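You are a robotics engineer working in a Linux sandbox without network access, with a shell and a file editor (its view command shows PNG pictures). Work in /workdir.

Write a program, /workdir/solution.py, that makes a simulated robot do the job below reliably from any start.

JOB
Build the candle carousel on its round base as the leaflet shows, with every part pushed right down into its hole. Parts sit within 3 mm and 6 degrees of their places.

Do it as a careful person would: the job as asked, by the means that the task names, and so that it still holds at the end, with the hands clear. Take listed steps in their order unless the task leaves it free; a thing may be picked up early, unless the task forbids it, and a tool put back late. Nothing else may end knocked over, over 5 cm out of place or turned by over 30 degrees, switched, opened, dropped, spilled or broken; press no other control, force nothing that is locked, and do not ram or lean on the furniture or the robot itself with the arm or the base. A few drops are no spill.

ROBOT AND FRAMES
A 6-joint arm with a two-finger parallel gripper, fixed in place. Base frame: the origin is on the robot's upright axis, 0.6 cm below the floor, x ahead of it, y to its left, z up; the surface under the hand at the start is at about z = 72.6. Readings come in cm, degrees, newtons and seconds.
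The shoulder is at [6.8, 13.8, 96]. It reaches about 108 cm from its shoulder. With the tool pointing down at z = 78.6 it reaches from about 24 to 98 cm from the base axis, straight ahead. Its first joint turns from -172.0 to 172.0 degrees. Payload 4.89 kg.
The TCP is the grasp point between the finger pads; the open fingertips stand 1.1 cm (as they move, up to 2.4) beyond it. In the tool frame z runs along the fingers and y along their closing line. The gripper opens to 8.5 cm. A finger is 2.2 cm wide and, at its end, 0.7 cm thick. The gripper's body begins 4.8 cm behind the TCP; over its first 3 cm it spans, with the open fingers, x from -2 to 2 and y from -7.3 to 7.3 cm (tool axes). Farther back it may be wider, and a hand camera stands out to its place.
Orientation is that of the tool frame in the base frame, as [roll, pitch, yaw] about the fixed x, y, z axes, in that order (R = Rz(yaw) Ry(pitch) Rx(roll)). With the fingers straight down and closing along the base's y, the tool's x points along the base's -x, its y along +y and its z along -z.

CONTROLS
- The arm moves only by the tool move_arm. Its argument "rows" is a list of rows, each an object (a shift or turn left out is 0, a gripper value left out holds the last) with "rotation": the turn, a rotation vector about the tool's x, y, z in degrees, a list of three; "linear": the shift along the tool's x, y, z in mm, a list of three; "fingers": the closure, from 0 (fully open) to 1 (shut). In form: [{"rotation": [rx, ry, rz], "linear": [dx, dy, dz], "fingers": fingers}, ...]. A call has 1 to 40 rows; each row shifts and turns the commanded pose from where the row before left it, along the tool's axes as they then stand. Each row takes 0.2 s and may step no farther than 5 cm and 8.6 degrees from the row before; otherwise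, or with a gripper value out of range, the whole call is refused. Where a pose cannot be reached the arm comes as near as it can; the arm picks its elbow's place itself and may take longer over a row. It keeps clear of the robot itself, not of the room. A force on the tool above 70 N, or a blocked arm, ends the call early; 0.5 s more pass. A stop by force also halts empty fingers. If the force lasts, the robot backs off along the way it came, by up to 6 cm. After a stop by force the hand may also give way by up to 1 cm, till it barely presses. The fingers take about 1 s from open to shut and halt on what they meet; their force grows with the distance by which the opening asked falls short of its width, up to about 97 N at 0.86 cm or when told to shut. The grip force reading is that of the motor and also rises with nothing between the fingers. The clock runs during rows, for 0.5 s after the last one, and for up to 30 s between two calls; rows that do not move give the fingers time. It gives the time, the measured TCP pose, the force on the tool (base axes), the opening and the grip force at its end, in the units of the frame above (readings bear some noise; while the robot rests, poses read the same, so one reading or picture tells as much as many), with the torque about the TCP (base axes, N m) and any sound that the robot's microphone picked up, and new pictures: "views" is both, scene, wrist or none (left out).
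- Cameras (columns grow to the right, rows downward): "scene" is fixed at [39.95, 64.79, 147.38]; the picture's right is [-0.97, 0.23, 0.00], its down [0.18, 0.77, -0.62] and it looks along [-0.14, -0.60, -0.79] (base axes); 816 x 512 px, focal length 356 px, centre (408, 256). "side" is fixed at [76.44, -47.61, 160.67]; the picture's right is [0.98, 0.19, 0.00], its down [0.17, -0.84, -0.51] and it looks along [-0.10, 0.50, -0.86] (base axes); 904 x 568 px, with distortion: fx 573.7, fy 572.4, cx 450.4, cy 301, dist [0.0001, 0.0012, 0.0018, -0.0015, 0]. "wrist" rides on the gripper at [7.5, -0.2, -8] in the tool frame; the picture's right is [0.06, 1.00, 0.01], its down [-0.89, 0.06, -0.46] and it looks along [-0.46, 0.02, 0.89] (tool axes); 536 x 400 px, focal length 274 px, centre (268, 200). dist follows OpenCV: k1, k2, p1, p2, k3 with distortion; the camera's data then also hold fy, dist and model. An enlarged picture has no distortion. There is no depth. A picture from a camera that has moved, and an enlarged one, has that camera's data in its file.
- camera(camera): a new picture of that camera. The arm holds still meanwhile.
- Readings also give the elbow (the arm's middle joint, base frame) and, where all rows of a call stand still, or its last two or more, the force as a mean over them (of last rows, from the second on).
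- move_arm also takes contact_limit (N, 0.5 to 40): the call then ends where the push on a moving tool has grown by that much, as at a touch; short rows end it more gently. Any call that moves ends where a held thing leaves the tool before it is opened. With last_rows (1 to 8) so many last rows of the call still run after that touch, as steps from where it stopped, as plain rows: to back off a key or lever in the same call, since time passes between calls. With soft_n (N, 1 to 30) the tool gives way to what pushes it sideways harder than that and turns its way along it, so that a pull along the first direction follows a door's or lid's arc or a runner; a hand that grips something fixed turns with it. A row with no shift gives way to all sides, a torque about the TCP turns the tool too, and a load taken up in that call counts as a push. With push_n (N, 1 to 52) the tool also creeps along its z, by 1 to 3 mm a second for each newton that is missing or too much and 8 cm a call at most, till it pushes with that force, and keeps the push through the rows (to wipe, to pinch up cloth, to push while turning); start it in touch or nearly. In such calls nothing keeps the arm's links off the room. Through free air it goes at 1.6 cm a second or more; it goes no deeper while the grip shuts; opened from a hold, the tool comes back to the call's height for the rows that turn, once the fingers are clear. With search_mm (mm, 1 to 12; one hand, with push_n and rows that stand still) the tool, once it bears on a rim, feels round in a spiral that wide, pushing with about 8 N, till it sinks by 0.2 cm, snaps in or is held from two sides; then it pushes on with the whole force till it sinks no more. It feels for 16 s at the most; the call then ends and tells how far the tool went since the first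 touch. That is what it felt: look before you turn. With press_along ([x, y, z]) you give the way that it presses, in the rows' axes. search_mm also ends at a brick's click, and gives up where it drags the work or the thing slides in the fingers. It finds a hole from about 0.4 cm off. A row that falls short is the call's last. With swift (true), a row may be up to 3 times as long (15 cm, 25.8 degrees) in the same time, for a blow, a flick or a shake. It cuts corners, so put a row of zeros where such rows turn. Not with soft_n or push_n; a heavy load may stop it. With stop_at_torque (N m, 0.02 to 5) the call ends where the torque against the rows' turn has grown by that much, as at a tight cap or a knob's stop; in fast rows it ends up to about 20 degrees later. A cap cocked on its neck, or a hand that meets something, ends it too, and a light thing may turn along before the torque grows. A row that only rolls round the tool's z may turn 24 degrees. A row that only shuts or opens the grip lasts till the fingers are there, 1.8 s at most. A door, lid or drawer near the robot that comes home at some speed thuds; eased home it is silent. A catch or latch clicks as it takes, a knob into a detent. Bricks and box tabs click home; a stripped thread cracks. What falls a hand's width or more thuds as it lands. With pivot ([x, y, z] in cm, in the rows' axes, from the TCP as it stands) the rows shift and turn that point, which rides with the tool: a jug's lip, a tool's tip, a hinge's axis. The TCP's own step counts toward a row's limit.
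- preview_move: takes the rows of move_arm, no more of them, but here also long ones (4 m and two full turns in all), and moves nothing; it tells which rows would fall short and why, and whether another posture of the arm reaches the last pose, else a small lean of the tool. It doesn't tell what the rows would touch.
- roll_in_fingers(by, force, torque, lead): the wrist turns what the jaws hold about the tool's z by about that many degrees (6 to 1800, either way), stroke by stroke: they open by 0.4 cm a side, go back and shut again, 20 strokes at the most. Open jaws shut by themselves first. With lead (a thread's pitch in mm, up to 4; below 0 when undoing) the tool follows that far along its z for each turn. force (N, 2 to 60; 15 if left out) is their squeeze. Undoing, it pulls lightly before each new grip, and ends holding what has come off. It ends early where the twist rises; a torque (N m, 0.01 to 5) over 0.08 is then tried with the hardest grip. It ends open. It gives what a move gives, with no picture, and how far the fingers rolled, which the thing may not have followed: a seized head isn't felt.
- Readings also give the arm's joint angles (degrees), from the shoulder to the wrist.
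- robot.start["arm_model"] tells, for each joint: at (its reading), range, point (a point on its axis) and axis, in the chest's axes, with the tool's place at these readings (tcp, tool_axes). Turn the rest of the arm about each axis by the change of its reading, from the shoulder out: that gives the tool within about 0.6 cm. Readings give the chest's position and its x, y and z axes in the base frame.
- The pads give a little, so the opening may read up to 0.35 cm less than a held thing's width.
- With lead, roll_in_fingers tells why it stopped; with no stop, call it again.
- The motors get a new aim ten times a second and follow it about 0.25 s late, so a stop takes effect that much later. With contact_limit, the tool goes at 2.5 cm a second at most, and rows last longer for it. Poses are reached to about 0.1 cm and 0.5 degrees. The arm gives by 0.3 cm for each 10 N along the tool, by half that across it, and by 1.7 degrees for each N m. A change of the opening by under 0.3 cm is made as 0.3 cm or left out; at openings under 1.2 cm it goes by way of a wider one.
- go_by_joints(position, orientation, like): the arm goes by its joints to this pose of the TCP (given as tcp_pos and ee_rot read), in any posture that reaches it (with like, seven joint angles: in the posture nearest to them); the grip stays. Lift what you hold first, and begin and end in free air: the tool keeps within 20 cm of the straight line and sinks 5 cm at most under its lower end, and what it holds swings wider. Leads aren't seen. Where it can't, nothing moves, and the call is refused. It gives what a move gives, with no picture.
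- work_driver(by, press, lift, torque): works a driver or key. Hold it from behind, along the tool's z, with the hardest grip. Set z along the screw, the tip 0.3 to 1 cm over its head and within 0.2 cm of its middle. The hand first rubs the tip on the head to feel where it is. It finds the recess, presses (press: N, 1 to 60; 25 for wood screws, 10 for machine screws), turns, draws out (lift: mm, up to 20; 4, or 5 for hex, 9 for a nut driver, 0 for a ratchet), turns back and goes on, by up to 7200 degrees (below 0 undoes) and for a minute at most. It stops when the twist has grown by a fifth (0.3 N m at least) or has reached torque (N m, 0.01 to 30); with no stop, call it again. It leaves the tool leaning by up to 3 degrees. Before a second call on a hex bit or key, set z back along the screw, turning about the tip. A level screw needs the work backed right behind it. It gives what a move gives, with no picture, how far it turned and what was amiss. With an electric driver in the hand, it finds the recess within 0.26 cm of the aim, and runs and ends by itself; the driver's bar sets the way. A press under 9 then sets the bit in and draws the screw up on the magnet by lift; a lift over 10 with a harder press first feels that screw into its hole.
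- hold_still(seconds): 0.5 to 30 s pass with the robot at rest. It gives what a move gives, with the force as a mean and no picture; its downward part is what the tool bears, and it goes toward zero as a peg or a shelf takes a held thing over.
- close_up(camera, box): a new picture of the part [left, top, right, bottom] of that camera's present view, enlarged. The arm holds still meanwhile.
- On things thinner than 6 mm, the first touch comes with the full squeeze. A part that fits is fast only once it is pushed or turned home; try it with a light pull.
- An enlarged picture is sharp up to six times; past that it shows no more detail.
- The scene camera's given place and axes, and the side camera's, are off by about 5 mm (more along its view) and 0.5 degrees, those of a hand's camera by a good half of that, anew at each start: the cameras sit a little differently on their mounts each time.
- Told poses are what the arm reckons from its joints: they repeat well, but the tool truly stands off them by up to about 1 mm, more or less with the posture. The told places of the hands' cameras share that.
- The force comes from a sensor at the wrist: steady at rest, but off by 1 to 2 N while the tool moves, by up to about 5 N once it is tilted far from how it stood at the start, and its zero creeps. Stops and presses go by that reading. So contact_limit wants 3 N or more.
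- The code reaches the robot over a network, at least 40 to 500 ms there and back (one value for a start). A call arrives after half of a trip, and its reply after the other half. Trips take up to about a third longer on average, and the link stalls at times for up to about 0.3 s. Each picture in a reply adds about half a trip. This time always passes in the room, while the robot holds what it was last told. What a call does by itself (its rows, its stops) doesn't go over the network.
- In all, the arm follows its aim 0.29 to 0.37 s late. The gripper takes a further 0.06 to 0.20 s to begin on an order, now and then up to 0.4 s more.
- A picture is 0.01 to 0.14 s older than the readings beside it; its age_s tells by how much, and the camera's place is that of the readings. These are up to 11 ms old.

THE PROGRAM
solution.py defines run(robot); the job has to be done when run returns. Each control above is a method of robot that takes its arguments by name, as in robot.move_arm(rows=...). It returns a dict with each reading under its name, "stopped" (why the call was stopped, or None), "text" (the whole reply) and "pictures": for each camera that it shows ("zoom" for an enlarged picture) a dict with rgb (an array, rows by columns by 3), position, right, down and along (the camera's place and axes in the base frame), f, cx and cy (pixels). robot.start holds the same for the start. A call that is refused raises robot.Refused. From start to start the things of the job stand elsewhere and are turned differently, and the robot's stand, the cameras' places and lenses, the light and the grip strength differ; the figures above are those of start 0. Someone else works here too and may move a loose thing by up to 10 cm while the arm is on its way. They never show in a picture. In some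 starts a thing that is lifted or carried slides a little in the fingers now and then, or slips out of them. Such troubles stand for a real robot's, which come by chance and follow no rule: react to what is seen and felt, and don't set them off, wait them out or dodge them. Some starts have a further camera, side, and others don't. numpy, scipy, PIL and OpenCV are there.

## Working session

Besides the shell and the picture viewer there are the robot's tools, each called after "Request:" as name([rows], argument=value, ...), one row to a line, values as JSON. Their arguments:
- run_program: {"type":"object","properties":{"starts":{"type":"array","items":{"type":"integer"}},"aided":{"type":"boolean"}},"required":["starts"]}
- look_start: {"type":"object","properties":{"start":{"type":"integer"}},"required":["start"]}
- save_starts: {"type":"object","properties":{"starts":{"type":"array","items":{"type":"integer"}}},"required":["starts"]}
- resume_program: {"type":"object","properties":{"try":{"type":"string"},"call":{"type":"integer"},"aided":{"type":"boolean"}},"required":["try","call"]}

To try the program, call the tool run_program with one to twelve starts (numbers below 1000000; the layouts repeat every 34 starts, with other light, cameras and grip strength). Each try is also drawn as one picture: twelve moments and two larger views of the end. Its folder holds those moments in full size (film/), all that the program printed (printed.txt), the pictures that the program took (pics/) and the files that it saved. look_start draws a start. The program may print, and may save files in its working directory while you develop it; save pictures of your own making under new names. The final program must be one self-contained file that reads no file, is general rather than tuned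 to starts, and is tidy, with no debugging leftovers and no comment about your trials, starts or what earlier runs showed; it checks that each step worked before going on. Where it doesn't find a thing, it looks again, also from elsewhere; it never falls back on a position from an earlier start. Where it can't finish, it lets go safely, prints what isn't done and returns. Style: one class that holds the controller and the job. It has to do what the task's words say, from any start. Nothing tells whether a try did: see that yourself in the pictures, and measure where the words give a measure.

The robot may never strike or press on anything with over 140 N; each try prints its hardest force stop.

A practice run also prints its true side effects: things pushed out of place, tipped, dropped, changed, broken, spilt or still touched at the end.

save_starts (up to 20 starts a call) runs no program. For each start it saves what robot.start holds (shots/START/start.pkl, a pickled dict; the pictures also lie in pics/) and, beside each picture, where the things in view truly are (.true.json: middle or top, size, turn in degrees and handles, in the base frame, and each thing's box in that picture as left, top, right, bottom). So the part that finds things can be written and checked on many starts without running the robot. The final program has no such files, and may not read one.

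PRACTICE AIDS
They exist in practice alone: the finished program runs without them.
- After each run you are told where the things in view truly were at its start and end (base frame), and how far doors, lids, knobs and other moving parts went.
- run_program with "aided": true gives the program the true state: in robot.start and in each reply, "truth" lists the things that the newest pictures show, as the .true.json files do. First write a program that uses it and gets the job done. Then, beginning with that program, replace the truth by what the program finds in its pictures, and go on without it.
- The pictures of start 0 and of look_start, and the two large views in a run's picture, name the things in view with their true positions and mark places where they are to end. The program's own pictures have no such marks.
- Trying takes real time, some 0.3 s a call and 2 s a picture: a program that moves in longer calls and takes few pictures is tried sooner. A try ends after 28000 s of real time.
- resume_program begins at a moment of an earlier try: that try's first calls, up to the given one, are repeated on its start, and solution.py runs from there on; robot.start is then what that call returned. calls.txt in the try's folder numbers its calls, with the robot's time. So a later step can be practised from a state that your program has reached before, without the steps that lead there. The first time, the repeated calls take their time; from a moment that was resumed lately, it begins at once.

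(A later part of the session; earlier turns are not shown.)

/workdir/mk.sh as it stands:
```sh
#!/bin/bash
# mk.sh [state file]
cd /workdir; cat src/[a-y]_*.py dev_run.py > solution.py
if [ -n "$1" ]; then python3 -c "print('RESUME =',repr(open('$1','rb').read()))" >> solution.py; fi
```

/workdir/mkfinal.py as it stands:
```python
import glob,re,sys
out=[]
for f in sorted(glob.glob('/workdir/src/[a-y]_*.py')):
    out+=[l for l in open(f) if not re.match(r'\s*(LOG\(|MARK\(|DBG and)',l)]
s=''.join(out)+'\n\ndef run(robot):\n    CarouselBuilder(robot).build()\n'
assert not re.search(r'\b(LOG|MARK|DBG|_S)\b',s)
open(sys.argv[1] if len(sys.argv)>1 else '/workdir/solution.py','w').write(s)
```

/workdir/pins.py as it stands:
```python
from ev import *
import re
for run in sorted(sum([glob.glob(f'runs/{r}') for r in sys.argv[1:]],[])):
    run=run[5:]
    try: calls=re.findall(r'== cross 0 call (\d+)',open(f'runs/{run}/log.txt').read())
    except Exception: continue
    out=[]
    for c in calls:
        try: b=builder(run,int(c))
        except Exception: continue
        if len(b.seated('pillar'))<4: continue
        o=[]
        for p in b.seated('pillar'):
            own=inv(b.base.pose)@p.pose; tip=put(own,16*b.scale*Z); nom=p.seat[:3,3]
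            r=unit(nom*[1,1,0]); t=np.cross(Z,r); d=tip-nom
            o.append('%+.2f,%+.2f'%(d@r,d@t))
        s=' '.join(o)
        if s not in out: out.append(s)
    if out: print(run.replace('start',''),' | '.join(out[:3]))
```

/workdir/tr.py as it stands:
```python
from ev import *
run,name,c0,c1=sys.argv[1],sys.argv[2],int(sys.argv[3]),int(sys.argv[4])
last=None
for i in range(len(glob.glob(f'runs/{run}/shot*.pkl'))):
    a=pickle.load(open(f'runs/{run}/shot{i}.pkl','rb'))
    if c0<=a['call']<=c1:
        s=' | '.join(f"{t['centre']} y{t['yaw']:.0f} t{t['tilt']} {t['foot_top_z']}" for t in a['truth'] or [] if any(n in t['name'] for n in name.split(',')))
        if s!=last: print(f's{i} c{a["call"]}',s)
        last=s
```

Request:
resume_program(try="054_start8033", call=411, aided=true)

```text
start 8033: the program ran to its end; ended at 936 s after 122 calls; force stops 0; side effects: none; picture: runs/061_start8033/film.png
truly, at the start (base frame, cm): carousel turntable middle [83.2, 32.7, 82.1], turned 104.0 degrees; small turned tree middle [37.2, 59.4, 74.5], turned 13.0 degrees; small turned tree middle [78.3, 43.7, 75.3], turned 146.0 degrees; small turned tree middle [40.2, 35.3, 75.3], turned 88.0 degrees; turned pillar middle [85.9, 23.6, 80.2], turned -123.0 degrees; turned pillar middle [89.8, 27.9, 80.2], turned 146.0 degrees; turned pillar middle [89.6, 20.2, 80.2], turned -173.0 degrees; turned pillar middle [93.5, 24.5, 80.2], turned -172.0 degrees; carousel cross middle [76.4, 12.4, 73.0], turned 168.0 degrees; thin candle middle [45.9, 33.9, 76.2], turned -41.0 degrees; thin candle middle [47.5, 39.8, 76.2], turned 28.0 degrees; thin candle middle [57.5, 50.7, 76.2], turned -142.0 degrees; thin candle middle [62.4, 52.6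, 76.2], turned -106.0 degrees; vane hub middle [59.6, 16.6, 74.4], turned -134.0 degrees; wooden vane middle [25.7, 47.3, 73.3], turned 141.0 degrees; wooden vane middle [39.3, 46.4, 74.6], turned 137.0 degrees
truly, at the end (base frame, cm): carousel turntable middle [64.8, 36.5, 82.6], turned 79.0 degrees; small turned tree middle [67.7, 35.9, 77.4], turned 24.0 degrees; small turned tree middle [63.8, 39.3, 77.4], turned 123.0 degrees; small turned tree middle [62.9, 34.2, 77.4], turned -6.0 degrees; turned pillar middle [71.0, 36.7, 80.2], turned 171.0 degrees; turned pillar middle [64.5, 42.8, 80.2], turned 124.0 degrees; turned pillar middle [65.1, 30.1, 80.2], turned -130.0 degrees; turned pillar middle [58.5, 36.2, 80.2], turned 162.0 degrees; carousel cross middle [64.8, 36.4, 86.5], turned -88.0 degrees; thin candle middle [45.9, 33.9, 76.2], turned -41.0 degrees; thin candle middle [47.5, 39.8, 76.2], turned 28.0 degrees; thin candle middle [57.5, 50.7, 76.2], turned -142.0 degrees; thin candle middle [62.5, 52.6, 76.2], turned -106.0 degrees; vane hub middle [59.6, 16.6, 74.4], turned -134.0 degrees; wooden vane middle [25.7, 47.3, 73.3], turned 140.0 degrees; wooden vane middle [39.3, 46.4, 74.6], turned 137.0 degrees
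```

```bash
cd /workdir; python3 lg.py '06[01]*' | cut -c1-420; python3 pins.py '061*'; grep -E "before|push" runs/060*/log.txt | cut -c1-120; python3 tr.py 060_start8042 cross 0 500
```

```text
# 060_start8042
 #10 SORT n8 
cros0 c13 #11 t0 $1.3 12 c17 TROUBLE what=the cross isn't where it was
cros0 c17 low:cross0.03 #34 SORT n9 cr5.56
cand0 c84 #35 t22 $0.0 p5.52/-1 40 c100 NOTE stayed=0.60 lifted=0.18 41 c102 NOTE move=[-0.07 -0.04 0.00] turn=[-0.18 -0.16 -0.18] 42 c103 NOTE top=0.61 down=5.51 p5.59/32 p4.83/44 p4.03/44 p3.21/44 p2.50/44 p1.68/43 p0.39/40 p0.34/51 p0.31/52 p0.27/53 #64 SORT n9 cr0.18
cand0 c134 65 c135 NOTE top=1.06 down=0.29 p0.24/22 p0.15/25 p0.10/25 p0.10/25 #81 SORT n9 
cand0 c159
None9 c159 parts 20 real 454 cpu 60
# 061_start8033
 #10 SORT n8 
cros0 c13 #11 t20 $0.3 p0.06/14 #24 SORT n8 
cros0 c37 #25 t19 $0.3 p0.07/14 #38 SORT n8 
cros0 c61 #39 t0 $1.6 d-0.28 p5.15/14 p2.02/14 p0.38/20 54 c95 NOTE stayed=0.68 lifted=0.20 55 c97 NOTE move=[0.00 0.01 0.00] turn=[0.23 0.06 -0.01] 56 c98 NOTE top=0.67 down=0.35 p0.12/21 p0.11/24 s0.63 #72 SORT n9 
cand0 c121
None9 c121 parts 20 real 1144 cpu 39
061_8033 +0.40,+0.17 +0.09,-0.30 +0.01,-0.00 -0.01,-0.00 | +0.01,+0.05 +0.09,-0.28 +0.00,+0.02 -0.01,+0.01 | +0.01,+0.06 -0.04,+0.12 -0.00,+0.01 -0.01,+0.01
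11 c17 before support=0.04 move=[0.02 -0.04 0.00] tilt=0.08 cost=1.31 skew=0.00 grip=[0.00 -0.00 2.21] axis=[-0.00 0.00 
35 c88 before support=0.61 move=[-0.05 -0.03 0.00] tilt=21.64 cost=0.00 skew=0.00 grip=[-0.00 0.00 2.21] axis=[-0.00 0.0
37 c94 push off=[0.05 0.07 5.52] force=[-0.31 0.42 -0.88] gap=5.19 squeeze=23.20
43 c111 push off=[0.14 0.03 5.59] force=[-1.77 0.03 31.68] opening=1.17
44 c112 push off=[0.04 -0.04 4.83] force=[-1.64 0.07 43.58] opening=1.17
45 c113 push off=[-0.01 0.01 4.03] force=[0.38 -0.21 43.52] opening=1.17
46 c114 push off=[0.04 -0.02 3.21] force=[0.15 -0.16 43.53] opening=1.11
47 c115 push off=[0.01 -0.01 2.50] force=[0.77 -1.06 43.69] opening=1.17
48 c116 push off=[-0.01 0.01 1.68] force=[0.56 -0.74 43.36] opening=1.17
49 c117 push off=[-0.08 -0.01 0.39] force=[0.97 0.09 40.45] opening=1.17
50 c118 push off=[-0.03 0.02 0.34] force=[-1.18 0.64 50.72] opening=0.75
51 c119 push off=[-0.01 0.02 0.31] force=[-0.63 -0.03 52.42] opening=0.72
52 c120 push off=[-0.00 0.03 0.27] force=[-0.56 -0.10 52.71] opening=0.72
66 c142 push off=[0.05 -0.03 0.24] force=[-1.85 0.01 21.54] opening=1.11
67 c143 push off=[0.06 -0.04 0.15] force=[-1.99 0.08 24.59] opening=1.11
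68 c144 push off=[0.08 -0.06 0.10] force=[-1.24 -0.50 24.60] opening=1.11
69 c145 push off=[0.08 -0.06 0.10] force=[-1.23 -0.51 24.77] opening=1.11
s0 c4 [54.2, 26.9, 94.0] y87 t22 [90.5, 97.5]
s28 c95 [54.4, 26.9, 94.0] y86 t1 [93.5, 94.6]
s29 c100 [54.2, 26.8, 94.0] y86 t0 [93.5, 94.6]
s31 c125 [54.1, 26.7, 88.6] y87 t1 [87.9, 89.4]
s35 c150 [54.1, 26.8, 88.5] y87 t0 [88.0, 89.1]
```

Request:
resume_program(try="053_start8033", call=513, aided=true)

```text
start 8033: the program ran to its end; ended at 1159 s after 156 calls; force stops 0; side effects: none; picture: runs/062_start8033/film.png
truly, at the start (base frame, cm): carousel turntable middle [83.2, 32.7, 82.1], turned 104.0 degrees; small turned tree middle [37.2, 59.4, 74.5], turned 13.0 degrees; small turned tree middle [78.3, 43.7, 75.3], turned 146.0 degrees; small turned tree middle [40.2, 35.3, 75.3], turned 88.0 degrees; turned pillar middle [85.9, 23.6, 80.2], turned -123.0 degrees; turned pillar middle [89.8, 27.9, 80.2], turned 146.0 degrees; turned pillar middle [89.6, 20.2, 80.2], turned -173.0 degrees; turned pillar middle [93.5, 24.5, 80.2], turned -172.0 degrees; carousel cross middle [76.4, 12.4, 73.0], turned 168.0 degrees; thin candle middle [45.9, 33.9, 76.2], turned -41.0 degrees; thin candle middle [47.5, 39.8, 76.2], turned 28.0 degrees; thin candle middle [57.5, 50.7, 76.2], turned -142.0 degrees; thin candle middle [62.4, 52.6, 76.2], turned -106.0 degrees; vane hub middle [59.6, 16.6, 74.4], turned -134.0 degrees; wooden vane middle [25.7, 47.3, 73.3], turned 141.0 degrees; wooden vane middle [39.3, 46.4, 74.6], turned 137.0 degrees
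truly, at the end (base frame, cm): carousel turntable middle [64.7, 36.5, 82.6], turned 76.0 degrees; small turned tree middle [62.6, 34.3, 77.4], turned -68.0 degrees; small turned tree middle [67.6, 35.8, 77.4], turned -139.0 degrees; small turned tree middle [63.9, 39.3, 77.4], turned 45.0 degrees; turned pillar middle [64.5, 42.8, 80.2], turned 34.0 degrees; turned pillar middle [58.5, 36.2, 80.2], turned 124.0 degrees; turned pillar middle [71.1, 36.8, 80.2], turned -143.0 degrees; turned pillar middle [65.0, 30.2, 80.2], turned 43.0 degrees; carousel cross middle [64.8, 36.5, 86.5], turned -87.0 degrees; thin candle middle [45.9, 33.9, 76.2], turned -41.0 degrees; thin candle middle [47.5, 39.8, 76.2], turned 28.0 degrees; thin candle middle [57.5, 50.7, 76.2], turned -142.0 degrees; thin candle middle [62.5, 52.6, 76.2], turned -106.0 degrees; vane hub middle [59.6, 16.6, 74.4], turned -134.0 degrees; wooden vane middle [25.7, 47.3, 73.3], turned 140.0 degrees; wooden vane middle [39.3, 46.4, 74.6], turned 137.0 degrees
the pillar isn't where it was
```

```bash
cd /workdir; python3 lg.py '062*' | cut -c1-420; grep -E "before|push" runs/062*/log.txt | cut -c1-140; python3 tr.py 062_start8033 cross,pillar 0 500 | sed 's/\[7[23]\.[0-9], 8[0-9.]*\]//g; s/ y-\?[0-9]*//g'; tail -1 runs/062*/log.txt; python3 ev.py 062_start8033 $(grep before runs/062*/log.txt | cut -d' ' -f1)
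```

```text
# 062_start8033
 #10 SORT n8 
cros0 c13 #11 t18 $0.3 12 c17 TROUBLE what=the pillar isn't where it was
cros0 c17 low:cross0.03 #34 SORT n9 cr0.94
cand0 c83 #35 t48 $3.7 p0.07/14 #49 SORT n9 cr0.85
cand0 c108 #50 t44 $2.4 p0.10/14 #64 SORT n9 cr0.87
cand0 c132 65 c133 NOTE top=1.03 down=0.86 p0.10/30 p0.09/39 #79 SORT n9 
cand0 c155
None9 c155 parts 20 real 1320 cpu 72
11 c17 before support=0.31 move=[0.25 -0.08 0.00] tilt=18.46 cost=0.30 skew=0.00 grip=[-3.17 0.00 9.40] axis=[0.34 0.00 -0.94]
35 c88 before support=0.68 move=[-0.00 0.07 0.00] tilt=48.17 cost=3.66 skew=0.00 grip=[-5.32 0.00 5.16] axis=[0.77 -0.00 -0.64]
37 c93 push off=[-0.03 0.05 0.07] force=[-0.63 1.05 13.91] opening=1.63
50 c112 before support=0.62 move=[0.07 0.04 0.00] tilt=44.05 cost=2.41 skew=0.00 grip=[-5.96 0.00 7.79] axis=[0.64 0.00 -0.77]
52 c117 push off=[0.10 -0.00 0.10] force=[1.01 2.06 14.47] opening=1.63
66 c140 push off=[0.10 0.08 0.10] force=[-3.94 0.15 29.83] opening=1.00
67 c141 push off=[0.13 0.10 0.09] force=[-4.49 -0.45 38.87] opening=1.00
s0 c4 [64.5, 42.8, 80.2] t0  | [58.6, 36.2, 80.2] t1  | [71.1, 36.8, 80.2] t0  | [65.4, 30.2, 80.2] t3  | [64.8, 36.6, 87.3] t7 [85.8, 88.7]
s4 c17 [64.6, 42.8, 80.2] t0  | [58.7, 36.2, 80.2] t2  | [71.1, 36.8, 80.2] t1  | [65.6, 30.1, 80.2] t4  | [65.1, 36.6, 87.3] t9 [85.3, 89.3]
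s5 c20 [64.6, 42.8, 80.2] t0  | [58.7, 36.2, 80.2] t2  | [71.1, 36.8, 80.2] t1  | [65.6, 30.1, 80.2] t4  | [65.1, 36.7, 87.4] t9 [85.3, 89.4]
s28 c99 [64.5, 42.8, 80.2] t0  | [58.5, 36.2, 80.2] t0  | [71.1, 36.8, 80.2] t1  | [65.5, 30.1, 80.2] t4  | [64.7, 36.5, 87.3] t9 [85.2, 89.3]
s33 c123 [64.5, 42.8, 80.2] t0  | [58.4, 36.2, 80.2] t0  | [71.1, 36.8, 80.2] t1  | [65.0, 30.2, 80.2] t0  | [64.6, 36.5, 87.3] t9 [85.2, 89.3]
s37 c146 [64.5, 42.8, 80.2] t0  | [58.5, 36.2, 80.2] t0  | [71.1, 36.8, 80.2] t0  | [65.0, 30.2, 80.2] t0  | [64.8, 36.5, 86.5] t0 [86.0, 87.0]
TRUTH tu0 tr0 tr0 tr0 pi0 pi0 pi0 pi0 cr0 ca0 ca0 ca0 ca0 hu0 va36 va4
```

View /workdir/v/a.png

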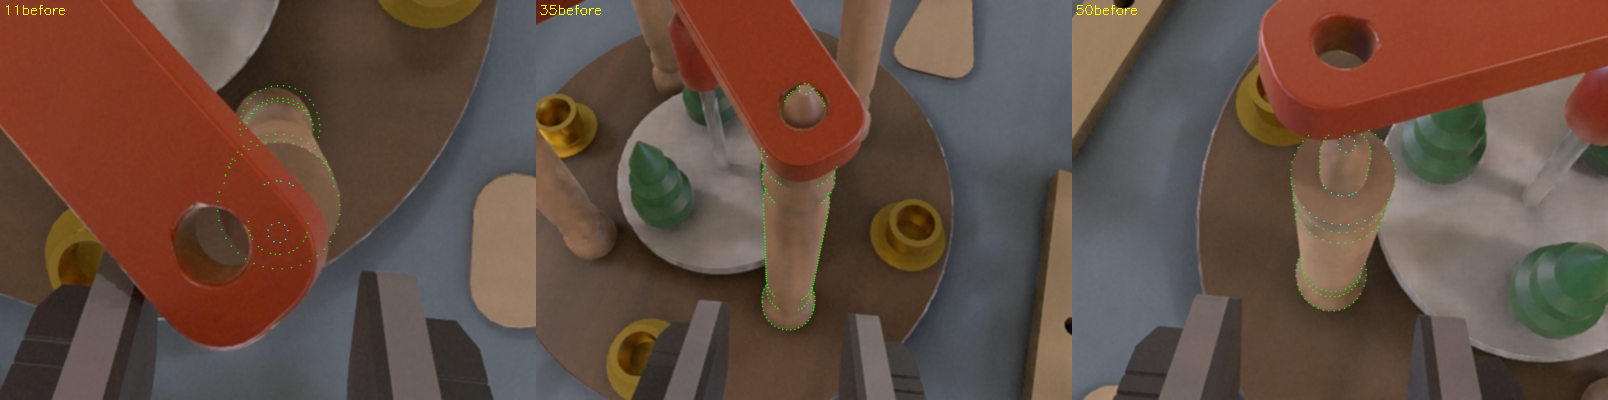

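```bash
cd /workdir; cp -r src /tmp/src_063; python3 mkfinal.py /tmp/final.py; cat lint.py | head -5; python3 lint.py /tmp/final.py; awk 'length>120' /tmp/final.py; ./mk.sh
```

```text
import ast,sys,re
src=open(sys.argv[1]).read(); t=ast.parse(src)
for f in ast.walk(t):
    if isinstance(f,ast.FunctionDef):
        st={n.id for n in ast.walk(f) if isinstance(n,ast.Name) and isinstance(n.ctx,ast.Store)}|{a.arg for a in f.args.args}
```

Request:
run_program(starts=[8030,8032,8034,8036,8038,8039,8041,8043,8044,8045], aided=true)

```text
start 8030: the program ran to its end; ended at 1357 s after 726 calls; force stops 0; side effects: none; picture: runs/063_start8030/film.png
truly, at the start (base frame, cm): carousel turntable middle [88.9, 1.4, 83.3], turned -70.0 degrees; small turned tree middle [59.5, -7.1, 76.3], turned 170.0 degrees; small turned tree middle [41.6, 19.1, 75.5], turned -38.0 degrees; small turned tree middle [45.1, 13.6, 75.5], turned 130.0 degrees; turned pillar middle [89.0, -8.4, 81.3], turned 151.0 degrees; turned pillar middle [94.1, -5.2, 81.3], turned -73.0 degrees; turned pillar middle [91.5, -15.6, 81.3], turned -160.0 degrees; turned pillar middle [96.8, -9.7, 81.3], turned 17.0 degrees; carousel cross middle [74.4, -17.6, 73.9], turned -8.0 degrees; thin candle middle [51.0, 13.1, 77.2], turned 44.0 degrees; thin candle middle [55.6, 18.5, 77.2], turned 52.0 degrees; thin candle middle [70.0, 24.0, 77.2], turned -78.0 degrees; thin candle middle [73.0, 29.2, 77.2], turned 17.0 degrees; vane hub middle [53.1, -1.7, 75.0], turned 114.0 degrees; wooden vane middle [44.7, 24.5, 75.6], turned 121.0 degrees; wooden vane middle [49.4, 27.4, 75.6], turned 121.0 degrees
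truly, at the end (base frame, cm): carousel turntable middle [71.8, 10.3, 83.9], turned -56.0 degrees; small turned tree middle [74.5, 8.9, 78.5], turned -149.0 degrees; small turned tree middle [71.6, 13.3, 78.5], turned -1.0 degrees; small turned tree middle [69.3, 8.6, 78.5], turned 20.0 degrees; turned pillar middle [65.6, 11.8, 81.3], turned -177.0 degrees; turned pillar middle [73.3, 16.6, 81.3], turned -86.0 degrees; turned pillar middle [78.1, 8.8, 81.3], turned 180.0 degrees; turned pillar middle [70.3, 4.0, 81.3], turned 60.0 degrees; carousel cross middle [71.9, 10.3, 87.8], turned -13.0 degrees; thin candle middle [67.3, 17.6, 79.0], turned 67.0 degrees; thin candle middle [76.3, 2.9, 79.0], turned 91.0 degrees; thin candle middle [79.1, 14.8, 79.0], turned 132.0 degrees; thin candle middle [64.5, 5.8, 79.0], turned 79.0 degrees; vane hub middle [71.8, 10.3, 93.7], turned -176.0 degrees; wooden vane middle [74.4, 15.7, 94.2], turned 64.0 degrees; wooden vane middle [68.5, 15.3, 94.2], turned 124.0 degrees
The carousel is built.

start 8032: the program ran to its end; ended at 1347 s after 765 calls; force stops 0; side effects: none; picture: runs/063_start8032/film.png
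truly, at the start (base frame, cm): carousel turntable middle [69.6, 47.3, 81.5], turned 130.0 degrees; small turned tree middle [45.1, 24.9, 73.9], turned -92.0 degrees; small turned tree middle [13.9, 45.4, 73.9], turned 141.0 degrees; small turned tree middle [47.6, 29.1, 74.7], turned 97.0 degrees; turned pillar middle [73.9, 38.8, 79.6], turned -32.0 degrees; turned pillar middle [77.0, 43.8, 79.6], turned 7.0 degrees; turned pillar middle [78.2, 36.1, 79.6], turned 57.0 degrees; turned pillar middle [81.3, 41.1, 79.6], turned 171.0 degrees; carousel cross middle [65.2, 25.3, 72.4], turned 123.0 degrees; thin candle middle [32.8, 43.2, 75.6], turned 91.0 degrees; thin candle middle [33.1, 47.7, 75.6], turned -163.0 degrees; thin candle middle [40.9, 60.3, 75.6], turned 56.0 degrees; thin candle middle [43.6, 64.6, 75.6], turned -58.0 degrees; vane hub middle [38.1, 29.3, 73.0], turned -123.0 degrees; wooden vane middle [21.0, 48.1, 74.0], turned 148.0 degrees; wooden vane middle [37.1, 54.2, 72.6], turned -132.0 degrees
truly, at the end (base frame, cm): carousel turntable middle [50.8, 47.6, 82.0], turned 87.0 degrees; small turned tree middle [53.7, 47.4, 76.9], turned -41.0 degrees; small turned tree middle [49.1, 45.1, 76.9], turned 18.0 degrees; small turned tree middle [49.4, 50.2, 76.9], turned 125.0 degrees; turned pillar middle [49.3, 53.8, 79.6], turned 53.0 degrees; turned pillar middle [44.6, 46.2, 79.6], turned -12.0 degrees; turned pillar middle [56.9, 49.0, 79.6], turned 97.0 degrees; turned pillar middle [52.2, 41.5, 79.6], turned -131.0 degrees; carousel cross middle [50.8, 47.6, 85.9], turned 103.0 degrees; thin candle middle [43.7, 52.0, 77.3], turned 115.0 degrees; thin candle middle [46.3, 40.5, 77.3], turned 129.0 degrees; thin candle middle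 [55.2, 54.7, 77.3], turned 40.0 degrees; thin candle middle [57.9, 43.2, 77.3], turned 83.0 degrees; vane hub middle [50.8, 47.6, 91.6], turned -155.0 degrees; wooden vane middle [45.5, 45.1, 92.2], turned -155.0 degrees; wooden vane middle [46.0, 51.0, 92.2], turned 145.0 degrees
the fingers didn't get the cross
The carousel is built.

start 8034: the program ran to its end; ended at 1706 s after 768 calls; force stops 0; side effects: none; picture: runs/063_start8034/film.png
truly, at the start (base frame, cm): carousel turntable middle [83.9, 23.1, 81.9], turned -4.0 degrees; small turned tree middle [40.4, 30.6, 75.0], turned 50.0 degrees; small turned tree middle [53.5, 12.3, 74.2], turned -50.0 degrees; small turned tree middle [45.1, 25.6, 75.0], turned 94.0 degrees; turned pillar middle [85.1, 13.5, 80.0], turned 116.0 degrees; turned pillar middle [89.8, 17.2, 80.0], turned -7.0 degrees; turned pillar middle [88.4, 9.4, 80.0], turned 151.0 degrees; turned pillar middle [93.0, 13.1, 80.0], turned 118.0 degrees; carousel cross middle [74.5, 4.7, 72.6], turned 72.0 degrees; thin candle middle [42.8, 33.9, 75.9], turned 163.0 degrees; thin candle middle [46.8, 36.7, 75.9], turned -175.0 degrees; thin candle middle [59.3, 46.4, 75.9], turned 101.0 degrees; thin candle middle [64.9, 48.3, 75.9], turned -128.0 degrees; vane hub middle [60.6, 13.1, 74.1], turned -99.0 degrees; wooden vane middle [37.7, 40.2, 74.3], turned 129.0 degrees; wooden vane middle [37.1, 52.7, 72.6], turned -133.0 degrees
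truly, at the end (base frame, cm): carousel turntable middle [66.0, 29.7, 82.4], turned -52.0 degrees; small turned tree middle [63.7, 27.9, 77.2], turned -34.0 degrees; small turned tree middle [65.7, 32.7, 77.2], turned -1.0 degrees; small turned tree middle [68.8, 28.5, 77.2], turned 95.0 degrees; turned pillar middle [66.8, 36.0, 80.0], turned 129.0 degrees; turned pillar middle [72.4, 29.0, 80.0], turned -78.0 degrees; turned pillar middle [65.4, 23.3, 80.0], turned -9.0 degrees; turned pillar middle [59.7, 30.4, 80.0], turned 109.0 degrees; carousel cross middle [66.1, 29.7, 86.3], turned 174.0 degrees; thin candle middle [59.4, 24.4, 77.6], turned -154.0 degrees; thin candle middle [72.6, 34.9, 77.6], turned -57.0 degrees; thin candle middle [71.3, 23.1, 77.6], turned 112.0 degrees; thin candle middle [60.7, 36.2, 77.6], turned -173.0 degrees; vane hub middle [66.0, 29.7, 92.2], turned -113.0 degrees; wooden vane middle [71.9, 30.4, 92.7], turned 7.0 degrees; wooden vane middle [60.2, 29.0, 92.7], turned -173.0 degrees
the vane isn't where it was
The carousel is built.

start 8036: the program ran to its end; ended at 1731 s after 964 calls; force stops 0; side effects: none; picture: runs/063_start8036/film.png
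truly, at the start (base frame, cm): carousel turntable middle [83.9, 6.3, 83.5], turned -52.0 degrees; small turned tree middle [39.7, 12.6, 76.3], turned 74.0 degrees; small turned tree middle [50.6, -0.5, 76.3], turned 92.0 degrees; small turned tree middle [43.0, 6.2, 75.4], turned 59.0 degrees; turned pillar middle [85.2, -3.8, 81.5], turned 118.0 degrees; turned pillar middle [90.1, 0.1, 81.5], turned -79.0 degrees; turned pillar middle [88.6, -8.1, 81.5], turned 38.0 degrees; turned pillar middle [93.5, -4.2, 81.5], turned 16.0 degrees; carousel cross middle [70.5, -13.9, 73.8], turned 21.0 degrees; thin candle middle [40.2, 17.2, 77.2], turned -35.0 degrees; thin candle middle [47.3, 20.0, 77.2], turned -110.0 degrees; thin candle middle [57.5, 31.7, 77.2], turned -175.0 degrees; thin candle middle [64.1, 33.2, 77.2], turned 74.0 degrees; vane hub middle [57.9, -5.9, 75.3], turned -84.0 degrees; wooden vane middle [35.3, 24.8, 75.5], turned 128.0 degrees; wooden vane middle [39.8, 28.4, 75.5], turned 128.0 degrees
truly, at the end (base frame, cm): carousel turntable middle [65.1, 13.5, 84.1], turned -50.0 degrees; small turned tree middle [62.6, 11.5, 78.6], turned -7.0 degrees; small turned tree middle [64.6, 16.6, 78.6], turned 140.0 degrees; small turned tree middle [68.0, 12.3, 78.6], turned -18.0 degrees; turned pillar middle [64.3, 6.7, 81.5], turned 156.0 degrees; turned pillar middle [58.4, 14.3, 81.5], turned -37.0 degrees; turned pillar middle [71.8, 12.7, 81.5], turned 77.0 degrees; turned pillar middle [65.9, 20.2, 81.5], turned 126.0 degrees; carousel cross middle [65.1, 13.5, 88.3], turned 84.0 degrees; thin candle middle [58.0, 8.0, 79.0], turned 133.0 degrees; thin candle middle [70.6, 6.5, 79.0], turned -118.0 degrees; thin candle middle [59.6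, 20.4, 79.0], turned 47.0 degrees; thin candle middle [72.2, 19.0, 79.0], turned 71.0 degrees; vane hub middle [65.1, 13.4, 94.4], turned -52.0 degrees; wooden vane middle [58.9, 12.6, 95.0], turned -172.0 degrees; wooden vane middle [62.7, 7.7, 94.9], turned -112.0 degrees
the cross slipped out of the fingers
the vane slipped out of the fingers
The carousel is built.

start 8038: the program ran to its end; ended at 1243 s after 689 calls; force stops 0; side effects: none; picture: runs/063_start8038/film.png
truly, at the start (base frame, cm): carousel turntable middle [92.4, 21.8, 83.0], turned -45.0 degrees; small turned tree middle [48.6, 21.7, 75.3], turned 104.0 degrees; small turned tree middle [43.2, 25.4, 75.3], turned 170.0 degrees; small turned tree middle [57.8, 10.8, 75.3], turned -79.0 degrees; turned pillar middle [94.8, 12.4, 81.0], turned -161.0 degrees; turned pillar middle [99.0, 16.6, 81.0], turned 83.0 degrees; turned pillar middle [98.5, 8.7, 81.0], turned 147.0 degrees; turned pillar middle [102.7, 12.9, 81.0], turned -92.0 degrees; carousel cross middle [83.3, 0.6, 73.7], turned -54.0 degrees; thin candle middle [52.1, 29.3, 77.0], turned 64.0 degrees; thin candle middle [56.4, 30.4, 77.0], turned -29.0 degrees; thin candle middle [67.8, 38.7, 77.0], turned 126.0 degrees; thin candle middle [72.7, 43.0, 77.0], turned -25.0 degrees; vane hub middle [70.3, 6.6, 75.2], turned -157.0 degrees; wooden vane middle [44.5, 33.6, 75.3], turned 135.0 degrees; wooden vane middle [48.3, 37.4, 75.3], turned 135.0 degrees
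truly, at the end (base frame, cm): carousel turntable middle [73.9, 26.3, 83.5], turned -45.0 degrees; small turned tree middle [71.8, 24.1, 78.3], turned 44.0 degrees; small turned tree middle [73.1, 29.2, 78.3], turned -149.0 degrees; small turned tree middle [76.8, 25.5, 78.3], turned 18.0 degrees; turned pillar middle [73.9, 32.7, 81.0], turned -174.0 degrees; turned pillar middle [67.5, 26.3, 81.1], turned 42.0 degrees; turned pillar middle [80.3, 26.3, 81.0], turned -167.0 degrees; turned pillar middle [73.9, 19.9, 81.0], turned -39.0 degrees; carousel cross middle [73.9, 26.3, 87.5], turned 0.0 degrees; thin candle middle [67.9, 32.2, 78.7], turned -56.0 degrees; thin candle middle [67.9, 20.3, 78.7], turned -43.0 degrees; thin candle middle [79.9, 32.3, 78.7], turned 45.0 degrees; thin candle middle [79.9, 20.3, 78.7], turned 33.0 degrees; vane hub middle [73.9, 26.3, 93.3], turned -166.0 degrees; wooden vane middle [75.5, 32.0, 93.8], turned 74.0 degrees; wooden vane middle [78.0, 22.0, 93.8], turned -46.0 degrees
The carousel is built.

start 8039: the program ran to its end; ended at 1672 s after 857 calls; force stops 0; side effects: none; picture: runs/063_start8039/film.png
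truly, at the start (base frame, cm): carousel turntable middle [81.8, 23.3, 83.1], turned 92.0 degrees; small turned tree middle [37.8, 24.7, 76.2], turned -44.0 degrees; small turned tree middle [54.3, 17.0, 76.2], turned 168.0 degrees; small turned tree middle [46.5, 16.2, 76.2], turned -150.0 degrees; turned pillar middle [84.4, 14.0, 81.2], turned 105.0 degrees; turned pillar middle [88.4, 18.3, 81.2], turned 64.0 degrees; turned pillar middle [88.1, 10.5, 81.2], turned -115.0 degrees; turned pillar middle [92.2, 14.8, 81.2], turned -4.0 degrees; carousel cross middle [71.9, 1.8, 73.8], turned 20.0 degrees; thin candle middle [42.0, 27.3, 77.1], turned -154.0 degrees; thin candle middle [45.6, 31.1, 77.1], turned 18.0 degrees; thin candle middle [54.8, 44.4, 77.1], turned 76.0 degrees; thin candle middle [59.5, 45.7, 77.1], turned 50.0 degrees; vane hub middle [53.2, 10.1, 75.3], turned 41.0 degrees; wooden vane middle [24.6, 40.2, 74.1], turned 136.0 degrees; wooden vane middle [37.4, 37.9, 75.5], turned 137.0 degrees
truly, at the end (base frame, cm): carousel turntable middle [63.2, 27.4, 83.7], turned 78.0 degrees; small turned tree middle [61.2, 25.2, 78.4], turned 130.0 degrees; small turned tree middle [62.3, 30.3, 78.4], turned 26.0 degrees; small turned tree middle [66.1, 26.8, 78.4], turned 114.0 degrees; turned pillar middle [56.8, 27.2, 81.2], turned 91.0 degrees; turned pillar middle [63.0, 33.8, 81.2], turned 57.0 degrees; turned pillar middle [63.3, 21.0, 81.2], turned 154.0 degrees; turned pillar middle [69.6, 27.5, 81.2], turned -33.0 degrees; carousel cross middle [63.2, 27.4, 87.6], turned 2.0 degrees; thin candle middle [57.0, 33.2, 78.8], turned -119.0 degrees; thin candle middle [57.3, 21.2, 78.8], turned -19.0 degrees; thin candle middle [69.0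, 33.6, 78.8], turned 147.0 degrees; thin candle middle [69.4, 21.6, 78.8], turned 108.0 degrees; vane hub middle [63.2, 27.4, 93.4], turned 79.0 degrees; wooden vane middle [57.6, 25.6, 94.0], turned -161.0 degrees; wooden vane middle [64.4, 33.2, 93.9], turned 79.0 degrees
the cross slipped out of the fingers
the vane isn't seen in the fingers
the vane isn't seen in the fingers
The carousel is built.

start 8041: the program ran to its end; ended at 2738 s after 1604 calls; force stops 0; side effects: none; picture: runs/063_start8041/film.png
truly, at the start (base frame, cm): carousel turntable middle [97.7, 18.4, 75.1], turned -26.0 degrees; small turned tree middle [33.5, 24.9, 75.4], turned -14.0 degrees; small turned tree middle [46.1, 18.2, 76.3], turned 62.0 degrees; small turned tree middle [57.5, 10.5, 75.1], turned 143.0 degrees; turned pillar middle [82.9, 2.7, 81.2], turned 54.0 degrees; turned pillar middle [87.7, 6.2, 81.2], turned -38.0 degrees; turned pillar middle [85.9, -1.5, 81.2], turned -57.0 degrees; turned pillar middle [91.6, -0.1, 81.2], turned 152.0 degrees; carousel cross middle [69.3, -6.2, 73.9], turned 94.0 degrees; thin candle middle [43.0, 25.6, 77.2], turned 34.0 degrees; thin candle middle [50.0, 25.0, 77.2], turned -61.0 degrees; thin candle middle [59.9, 35.3, 77.2], turned 95.0 degrees; thin candle middle [65.2, 36.5, 77.2], turned 131.0 degrees; vane hub middle [59.2, 0.1, 75.4], turned -26.0 degrees; wooden vane middle [36.6, 31.4, 75.5], turned 126.0 degrees; wooden vane middle [41.0, 34.6, 75.5], turned 126.0 degrees
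truly, at the end (base frame, cm): carousel turntable middle [64.4, 19.7, 83.7], turned -56.0 degrees; small turned tree middle [61.8, 18.0, 78.5], turned 136.0 degrees; small turned tree middle [67.0, 18.4, 78.5], turned 72.0 degrees; small turned tree middle [64.1, 22.7, 78.5], turned 78.0 degrees; turned pillar middle [58.0, 20.6, 81.2], turned 50.0 degrees; turned pillar middle [70.7, 18.7, 81.2], turned -61.0 degrees; turned pillar middle [63.4, 13.3, 81.2], turned 142.0 degrees; turned pillar middle [65.3, 26.0, 81.2], turned 134.0 degrees; carousel cross middle [64.3, 19.7, 87.6], turned 171.0 degrees; thin candle middle [57.6, 14.6, 78.9], turned 144.0 degrees; thin candle middle [69.4, 12.8, 78.9], turned 127.0 degrees; thin candle middle [71.2, 24.6, 78.9], turned 69.0 degrees; thin candle middle [59.5, 26.5, 78.9], turned -165.0 degrees; vane hub middle [64.4, 19.7, 93.4], turned 126.0 degrees; wooden vane middle [61.0, 24.4, 94.2], turned 126.0 degrees; wooden vane middle [70.3, 20.3, 93.6], turned 6.0 degrees
a turntable is missing
a turntable is missing
a turntable is missing
a turntable is missing
the fingers didn't get the turntable
the fingers didn't get the turntable
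the fingers didn't get the turntable
the fingers didn't get the turntable
the fingers didn't get the turntable
the fingers didn't get the turntable
the fingers didn't get the turntable
no vane can be taken
Not done: 1 x vane not put in

start 8043: the program ran to its end; ended at 1283 s after 658 calls; force stops 0; side effects: none; picture: runs/063_start8043/film.png
truly, at the start (base frame, cm): carousel turntable middle [87.6, 11.6, 82.5], turned 111.0 degrees; small turned tree middle [52.5, 11.6, 75.2], turned 39.0 degrees; small turned tree middle [47.4, 18.7, 75.2], turned 24.0 degrees; small turned tree middle [57.8, 32.0, 75.2], turned 122.0 degrees; turned pillar middle [87.4, 1.4, 80.5], turned 75.0 degrees; turned pillar middle [92.9, 4.5, 80.5], turned -179.0 degrees; turned pillar middle [90.2, -3.4, 80.5], turned 174.0 degrees; turned pillar middle [95.6, -0.2, 80.5], turned -14.0 degrees; carousel cross middle [73.0, -6.8, 72.7], turned -9.0 degrees; thin candle middle [48.4, 27.5, 76.2], turned -161.0 degrees; thin candle middle [53.1, 30.2, 76.2], turned 82.0 degrees; thin candle middle [66.9, 38.2, 76.2], turned -37.0 degrees; thin candle middle [71.6, 41.0, 76.2], turned -53.0 degrees; vane hub middle [86.9, 24.6, 74.3], turned -170.0 degrees; wooden vane middle [41.9, 36.8, 74.4], turned 120.0 degrees; wooden vane middle [46.9, 39.7, 74.4], turned 120.0 degrees
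truly, at the end (base frame, cm): carousel turntable middle [69.9, 21.3, 83.1], turned -179.0 degrees; small turned tree middle [72.7, 19.8, 77.5], turned -41.0 degrees; small turned tree middle [67.2, 19.6, 77.5], turned 135.0 degrees; small turned tree middle [69.8, 24.5, 77.5], turned 146.0 degrees; turned pillar middle [76.4, 19.5, 80.5], turned -4.0 degrees; turned pillar middle [71.6, 27.8, 80.5], turned 172.0 degrees; turned pillar middle [63.3, 23.1, 80.5], turned 175.0 degrees; turned pillar middle [68.2, 14.8, 80.5], turned 42.0 degrees; carousel cross middle [69.9, 21.3, 87.2], turned 75.0 degrees; thin candle middle [62.2, 16.8, 78.0], turned -36.0 degrees; thin candle middle [74.4, 13.5, 78.0], turned 125.0 degrees; thin candle middle [77.6, 25.9, 78.0], turned -176.0 degrees; thin candle middle [65.4, 29.0, 78.0], turned -79.0 degrees; vane hub middle [69.9, 21.3, 93.4], turned -119.0 degrees; wooden vane middle [76.1, 21.4, 94.0], turned 1.0 degrees; wooden vane middle [66.8, 15.9, 94.0], turned -119.0 degrees
The carousel is built.

start 8044: the program ran to its end; ended at 1335 s after 756 calls; force stops 0; side effects: none; picture: runs/063_start8044/film.png
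truly, at the start (base frame, cm): carousel turntable middle [92.9, 13.9, 82.4], turned 158.0 degrees; small turned tree middle [70.5, 39.9, 75.6], turned 100.0 degrees; small turned tree middle [61.9, 11.7, 75.9], turned -51.0 degrees; small turned tree middle [44.7, 27.6, 75.6], turned 150.0 degrees; turned pillar middle [94.2, 4.3, 80.5], turned 50.0 degrees; turned pillar middle [98.8, 8.0, 80.5], turned 41.0 degrees; turned pillar middle [97.4, 0.3, 80.5], turned -10.0 degrees; turned pillar middle [102.0, 4.0, 80.5], turned -130.0 degrees; carousel cross middle [83.5, -5.0, 73.2], turned -5.0 degrees; thin candle middle [54.2, 23.3, 76.5], turned -59.0 degrees; thin candle middle [58.3, 26.5, 76.5], turned -104.0 degrees; thin candle middle [70.0, 35.8, 76.5], turned -177.0 degrees; thin candle middle [74.0, 39.1, 76.5], turned 117.0 degrees; vane hub middle [57.1, 7.8, 73.9], turned -22.0 degrees; wooden vane middle [39.0, 38.2, 73.6], turned 142.0 degrees; wooden vane middle [51.1, 34.4, 74.9], turned 129.0 degrees
truly, at the end (base frame, cm): carousel turntable middle [75.1, 20.5, 83.0], turned -171.0 degrees; small turned tree middle [72.8, 18.5, 77.8], turned -166.0 degrees; small turned tree middle [78.0, 19.4, 77.8], turned 36.0 degrees; small turned tree middle [74.7, 23.4, 77.8], turned -50.0 degrees; turned pillar middle [75.8, 26.8, 80.5], turned 152.0 degrees; turned pillar middle [68.8, 21.2, 80.5], turned 13.0 degrees; turned pillar middle [81.5, 19.7, 80.5], turned 28.0 degrees; turned pillar middle [74.4, 14.1, 80.5], turned -81.0 degrees; carousel cross middle [75.1, 20.5, 86.9], turned -6.0 degrees; thin candle middle [68.6, 15.2, 78.2], turned 43.0 degrees; thin candle middle [80.4, 13.8, 78.2], turned -57.0 degrees; thin candle middle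 [81.7, 25.7, 78.2], turned 121.0 degrees; thin candle middle [69.9, 27.1, 78.2], turned 160.0 degrees; vane hub middle [75.1, 20.4, 92.7], turned -50.0 degrees; wooden vane middle [69.3, 19.4, 93.3], turned -170.0 degrees; wooden vane middle [73.1, 14.9, 93.2], turned -110.0 degrees
The carousel is built.

start 8045: the program ran to its end; ended at 1694 s after 889 calls; force stops 0; side effects: none; picture: runs/063_start8045/film.png
truly, at the start (base frame, cm): carousel turntable middle [87.4, 12.9, 83.3], turned -129.0 degrees; small turned tree middle [48.9, 12.0, 75.7], turned -112.0 degrees; small turned tree middle [60.5, 6.7, 77.4], turned 5.0 degrees; small turned tree middle [39.7, 25.8, 75.7], turned -72.0 degrees; turned pillar middle [88.3, 3.5, 81.4], turned 178.0 degrees; turned pillar middle [93.0, 6.9, 81.4], turned -67.0 degrees; turned pillar middle [91.3, -0.6, 81.4], turned -53.0 degrees; turned pillar middle [96.0, 2.8, 81.4], turned -134.0 degrees; carousel cross middle [75.3, -4.7, 74.1], turned 171.0 degrees; thin candle middle [49.4, 23.6, 77.4], turned 13.0 degrees; thin candle middle [53.5, 26.7, 77.4], turned -16.0 degrees; thin candle middle [64.7, 32.8, 77.4], turned 98.0 degrees; thin candle middle [69.3, 40.9, 77.4], turned 72.0 degrees; vane hub middle [62.6, 1.7, 75.6], turned -161.0 degrees; wooden vane middle [42.4, 31.5, 75.8], turned 127.0 degrees; wooden vane middle [46.7, 34.7, 75.8], turned 127.0 degrees
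truly, at the end (base frame, cm): carousel turntable middle [69.9, 20.1, 83.8], turned -55.0 degrees; small turned tree middle [72.6, 18.9, 78.6], turned 154.0 degrees; small turned tree middle [69.6, 23.0, 78.6], turned -100.0 degrees; small turned tree middle [67.4, 18.4, 78.6], turned 171.0 degrees; turned pillar middle [63.7, 21.0, 81.4], turned 163.0 degrees; turned pillar middle [70.8, 26.3, 81.4], turned -75.0 degrees; turned pillar middle [69.0, 13.9, 81.4], turned -21.0 degrees; turned pillar middle [76.1, 19.2, 81.4], turned -78.0 degrees; carousel cross middle [69.9, 20.1, 87.7], turned 172.0 degrees; thin candle middle [64.9, 26.8, 79.1], turned 56.0 degrees; thin candle middle [63.2, 15.1, 79.1], turned -46.0 degrees; thin candle middle [76.6, 25.1, 79.1], turned 42.0 degrees; thin candle middle [74.9, 13.4, 79.1], turned 61.0 degrees; vane hub middle [69.8, 20.1, 93.4], turned -115.0 degrees; wooden vane middle [72.3, 25.4, 93.9], turned 65.0 degrees; wooden vane middle [67.4, 14.8, 94.0], turned -115.0 degrees
The carousel is built.
```

```bash
cd /workdir && ls && wc -l src/* && python3 lg.py '063_start8041' | cut -c1-220 | head -150
```

```text
M0.npy
__pycache__
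base.py
cal0.py
cr.py
d1.py
d2.py
d3.py
d4.py
d5.py
dev_run.py
dev_survey.py
dims.py
dry.py
dv.py
e1.py
ed.py
ev.py
h_0.npy
h_34.npy
lay.py
lean.py
lg.py
lib0.py
lint.py
mk.sh
mkfinal.py
mont.py
multi.py
need.py
pics
pins.py
q1.py
q10.py
q11.py
q12.py
q13.py
q14.py
q15.py
q16.py
q17.py
q18.py
q19.py
q2.py
q20.py
q21.py
q22.py
q23.py
q24.py
q25.py
q26.py
q27.py
q28.py
q29.py
q3.py
q30.py
q31.py
q32.py
q33.py
q34.py
q35.py
q36.py
q37.py
q38.py
q39.py
q4.py
q40.py
q41.py
q42.py
q43.py
q44.py
q45.py
q46.py
q47.py
q48.py
q49.py
q5.py
q50.py
q51.py
q52.py
q53.py
q6.py
q60.py
q61.py
q62.py
q63.py
q64.py
q65.py
q66.py
q67.py
q7.py
q70.py
q71.py
q72.py
q73.py
q74.py
q75.py
q76.py
q77.py
q78.py
q79.py
q8.py
q80.py
q81.py
q82.py
q83.py
q9.py
runs
sheet.py
shots
solution.py
src
start0
t1.py
t2.py
tools_sum.py
tr.py
trays.pkl
v
   277 src/a_geometry.py
    94 src/b_things.py
   160 src/c_arm.py
   138 src/d_vision.py
   300 src/e_finding.py
   158 src/g_grips.py
   211 src/m_controller.py
   731 src/n_job.py
  2069 total
# 063_start8041
turn0 c1
turn0 c77 #19 SORT n1  parts=19
turn0 c143
turn0 c143 20 c143 TROUBLE what=a turntable is missing
turn0 c143 #41 SORT n1  parts=19
turn0 c233 42 c233 TROUBLE what=a turntable is missing
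turn0 c233 #63 SORT n1  parts=19
turn0 c323 64 c323 TROUBLE what=a turntable is missing
turn0 c323 #85 SORT n1  parts=19
turn0 c413 86 c413 TROUBLE what=a turntable is missing
turn0 c413 #107 SORT n1 
turn0 c503 #108 t15 $24.8 109 c510 TROUBLE what=the fingers didn't get the turntable
turn0 c510 110 c556 PREVIEW text=would fall short: row 9, 10 (row 9: the arm would meet the robot's body; short by 0.8 cm 111 c557 PREVIEW text=would fall short: row 10, 11 (row 10: the arm would meet the robot's body; s
turn0 c579 #135 t22 $24.9 136 c586 TROUBLE what=the fingers didn't get the turntable
turn0 c586 #158 SORT n1 
turn0 c652 #159 t20 $24.4 160 c659 TROUBLE what=the fingers didn't get the turntable
turn0 c659 #182 SORT n1 
turn0 c725 #183 t14 $24.5 184 c731 TROUBLE what=the fingers didn't get the turntable
turn0 c731 185 c783 PREVIEW text=would fall short: row 9 (row 9: the arm would meet the robot's body; short by 1.4 cm and 186 c784 PREVIEW text=would fall short: row 9, 10 (row 9: the arm would meet the robot's body; sho
turn0 c800 #210 t15 $25.1 211 c807 TROUBLE what=the fingers didn't get the turntable
turn0 c807 #233 SORT n1 
turn0 c873 #234 t19 $25.0 235 c880 TROUBLE what=the fingers didn't get the turntable
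turn0 c880 #257 SORT n1 
turn0 c946 #258 t19 $23.3 259 c954 TROUBLE what=the fingers didn't get the turntable
turn0 c954 #281 SORT n1 
turn0 c1020 #282 t19 $25.6 285 c1048 laid parts=20 moved=9.71
turn0 c1048 #286 t44 $6.0 d-1.04 p0.20/7 p0.20/14 p0.20/23 s0.57 #301 SORT n1 
tree0 c1086 #302 t32 $5.0 d-0.71 p-0.13/6 p-0.14/8 s0.68
tree1 c1110 #314 t20 $2.1 d-0.63 p-0.02/4 p-0.04/6 s0.64
tree2 c1134 #327 t20 $1.9 d-0.50 p0.13/6 p0.11/11 s0.66 #344 SORT n4 
pill0 c1170 #345 t20 $0.3 d-1.22 p0.00/14 s0.60
pill1 c1193 #356 t20 $0.3 d-1.19 p0.03/14 s0.55
pill2 c1215 #367 t20 $0.3 d-1.21 p0.02/15 s0.58
pill3 c1238 #378 t20 $0.3 d-1.23 p-0.00/13 s0.53 #398 SORT n8 
cros0 c1272 #399 t0 $2.0 d-0.31 p5.69/1 410 c1302 NOTE stayed=0.57 lifted=0.23 411 c1304 NOTE move=[0.04 -0.08 -0.00] turn=[0.03 0.07 0.06] 412 c1305 NOTE top=0.60 down=5.68 p5.72/21 p5.72/36 p4.88/42 p4.11/42 p3.23/42 p
cand0 c1336 #437 t20 $0.7 d-1.37 p0.10/12 s0.60
cand1 c1358 #448 t30 $1.1 d-1.34 p0.12/13 p0.11/23 s0.55
cand2 c1383 #460 t20 $2.3 d-1.34 p0.13/11 p0.12/22 s0.55
cand3 c1407 #472 t20 $1.4 d-0.63 p0.10/5 p0.08/12 s0.55 #498 SORT n13 ca0.14
hub0 c1443 #499 t0 $1.7 d-1.69 p-0.04/11 s0.70 #525 SORT n14 ca0.14
vane0 c1478 #526 t32 $7.8 d-1.12 p0.10/5 s0.59
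vane1 c1500 #537 t3 $4.1 d-1.20 p0.01/6 s0.63
vane2 c1524 #548 t7 $5.1 d-1.21 p-0.03/4 s0.59
vane3 c1546 #559 t13 $4.4 d-1.27 p-0.09/4 s0.63
vane4 c1568 #570 t13 $9.1 skew45.00 SLID#572[0.07, 0.03, 0.09] d-0.04 d-1.17 p0.04/5 s0.69
vane5 c1600 584 c1601 TROUBLE what=no vane can be taken
None19 c1604 parts 20 real 3219 cpu 603
```

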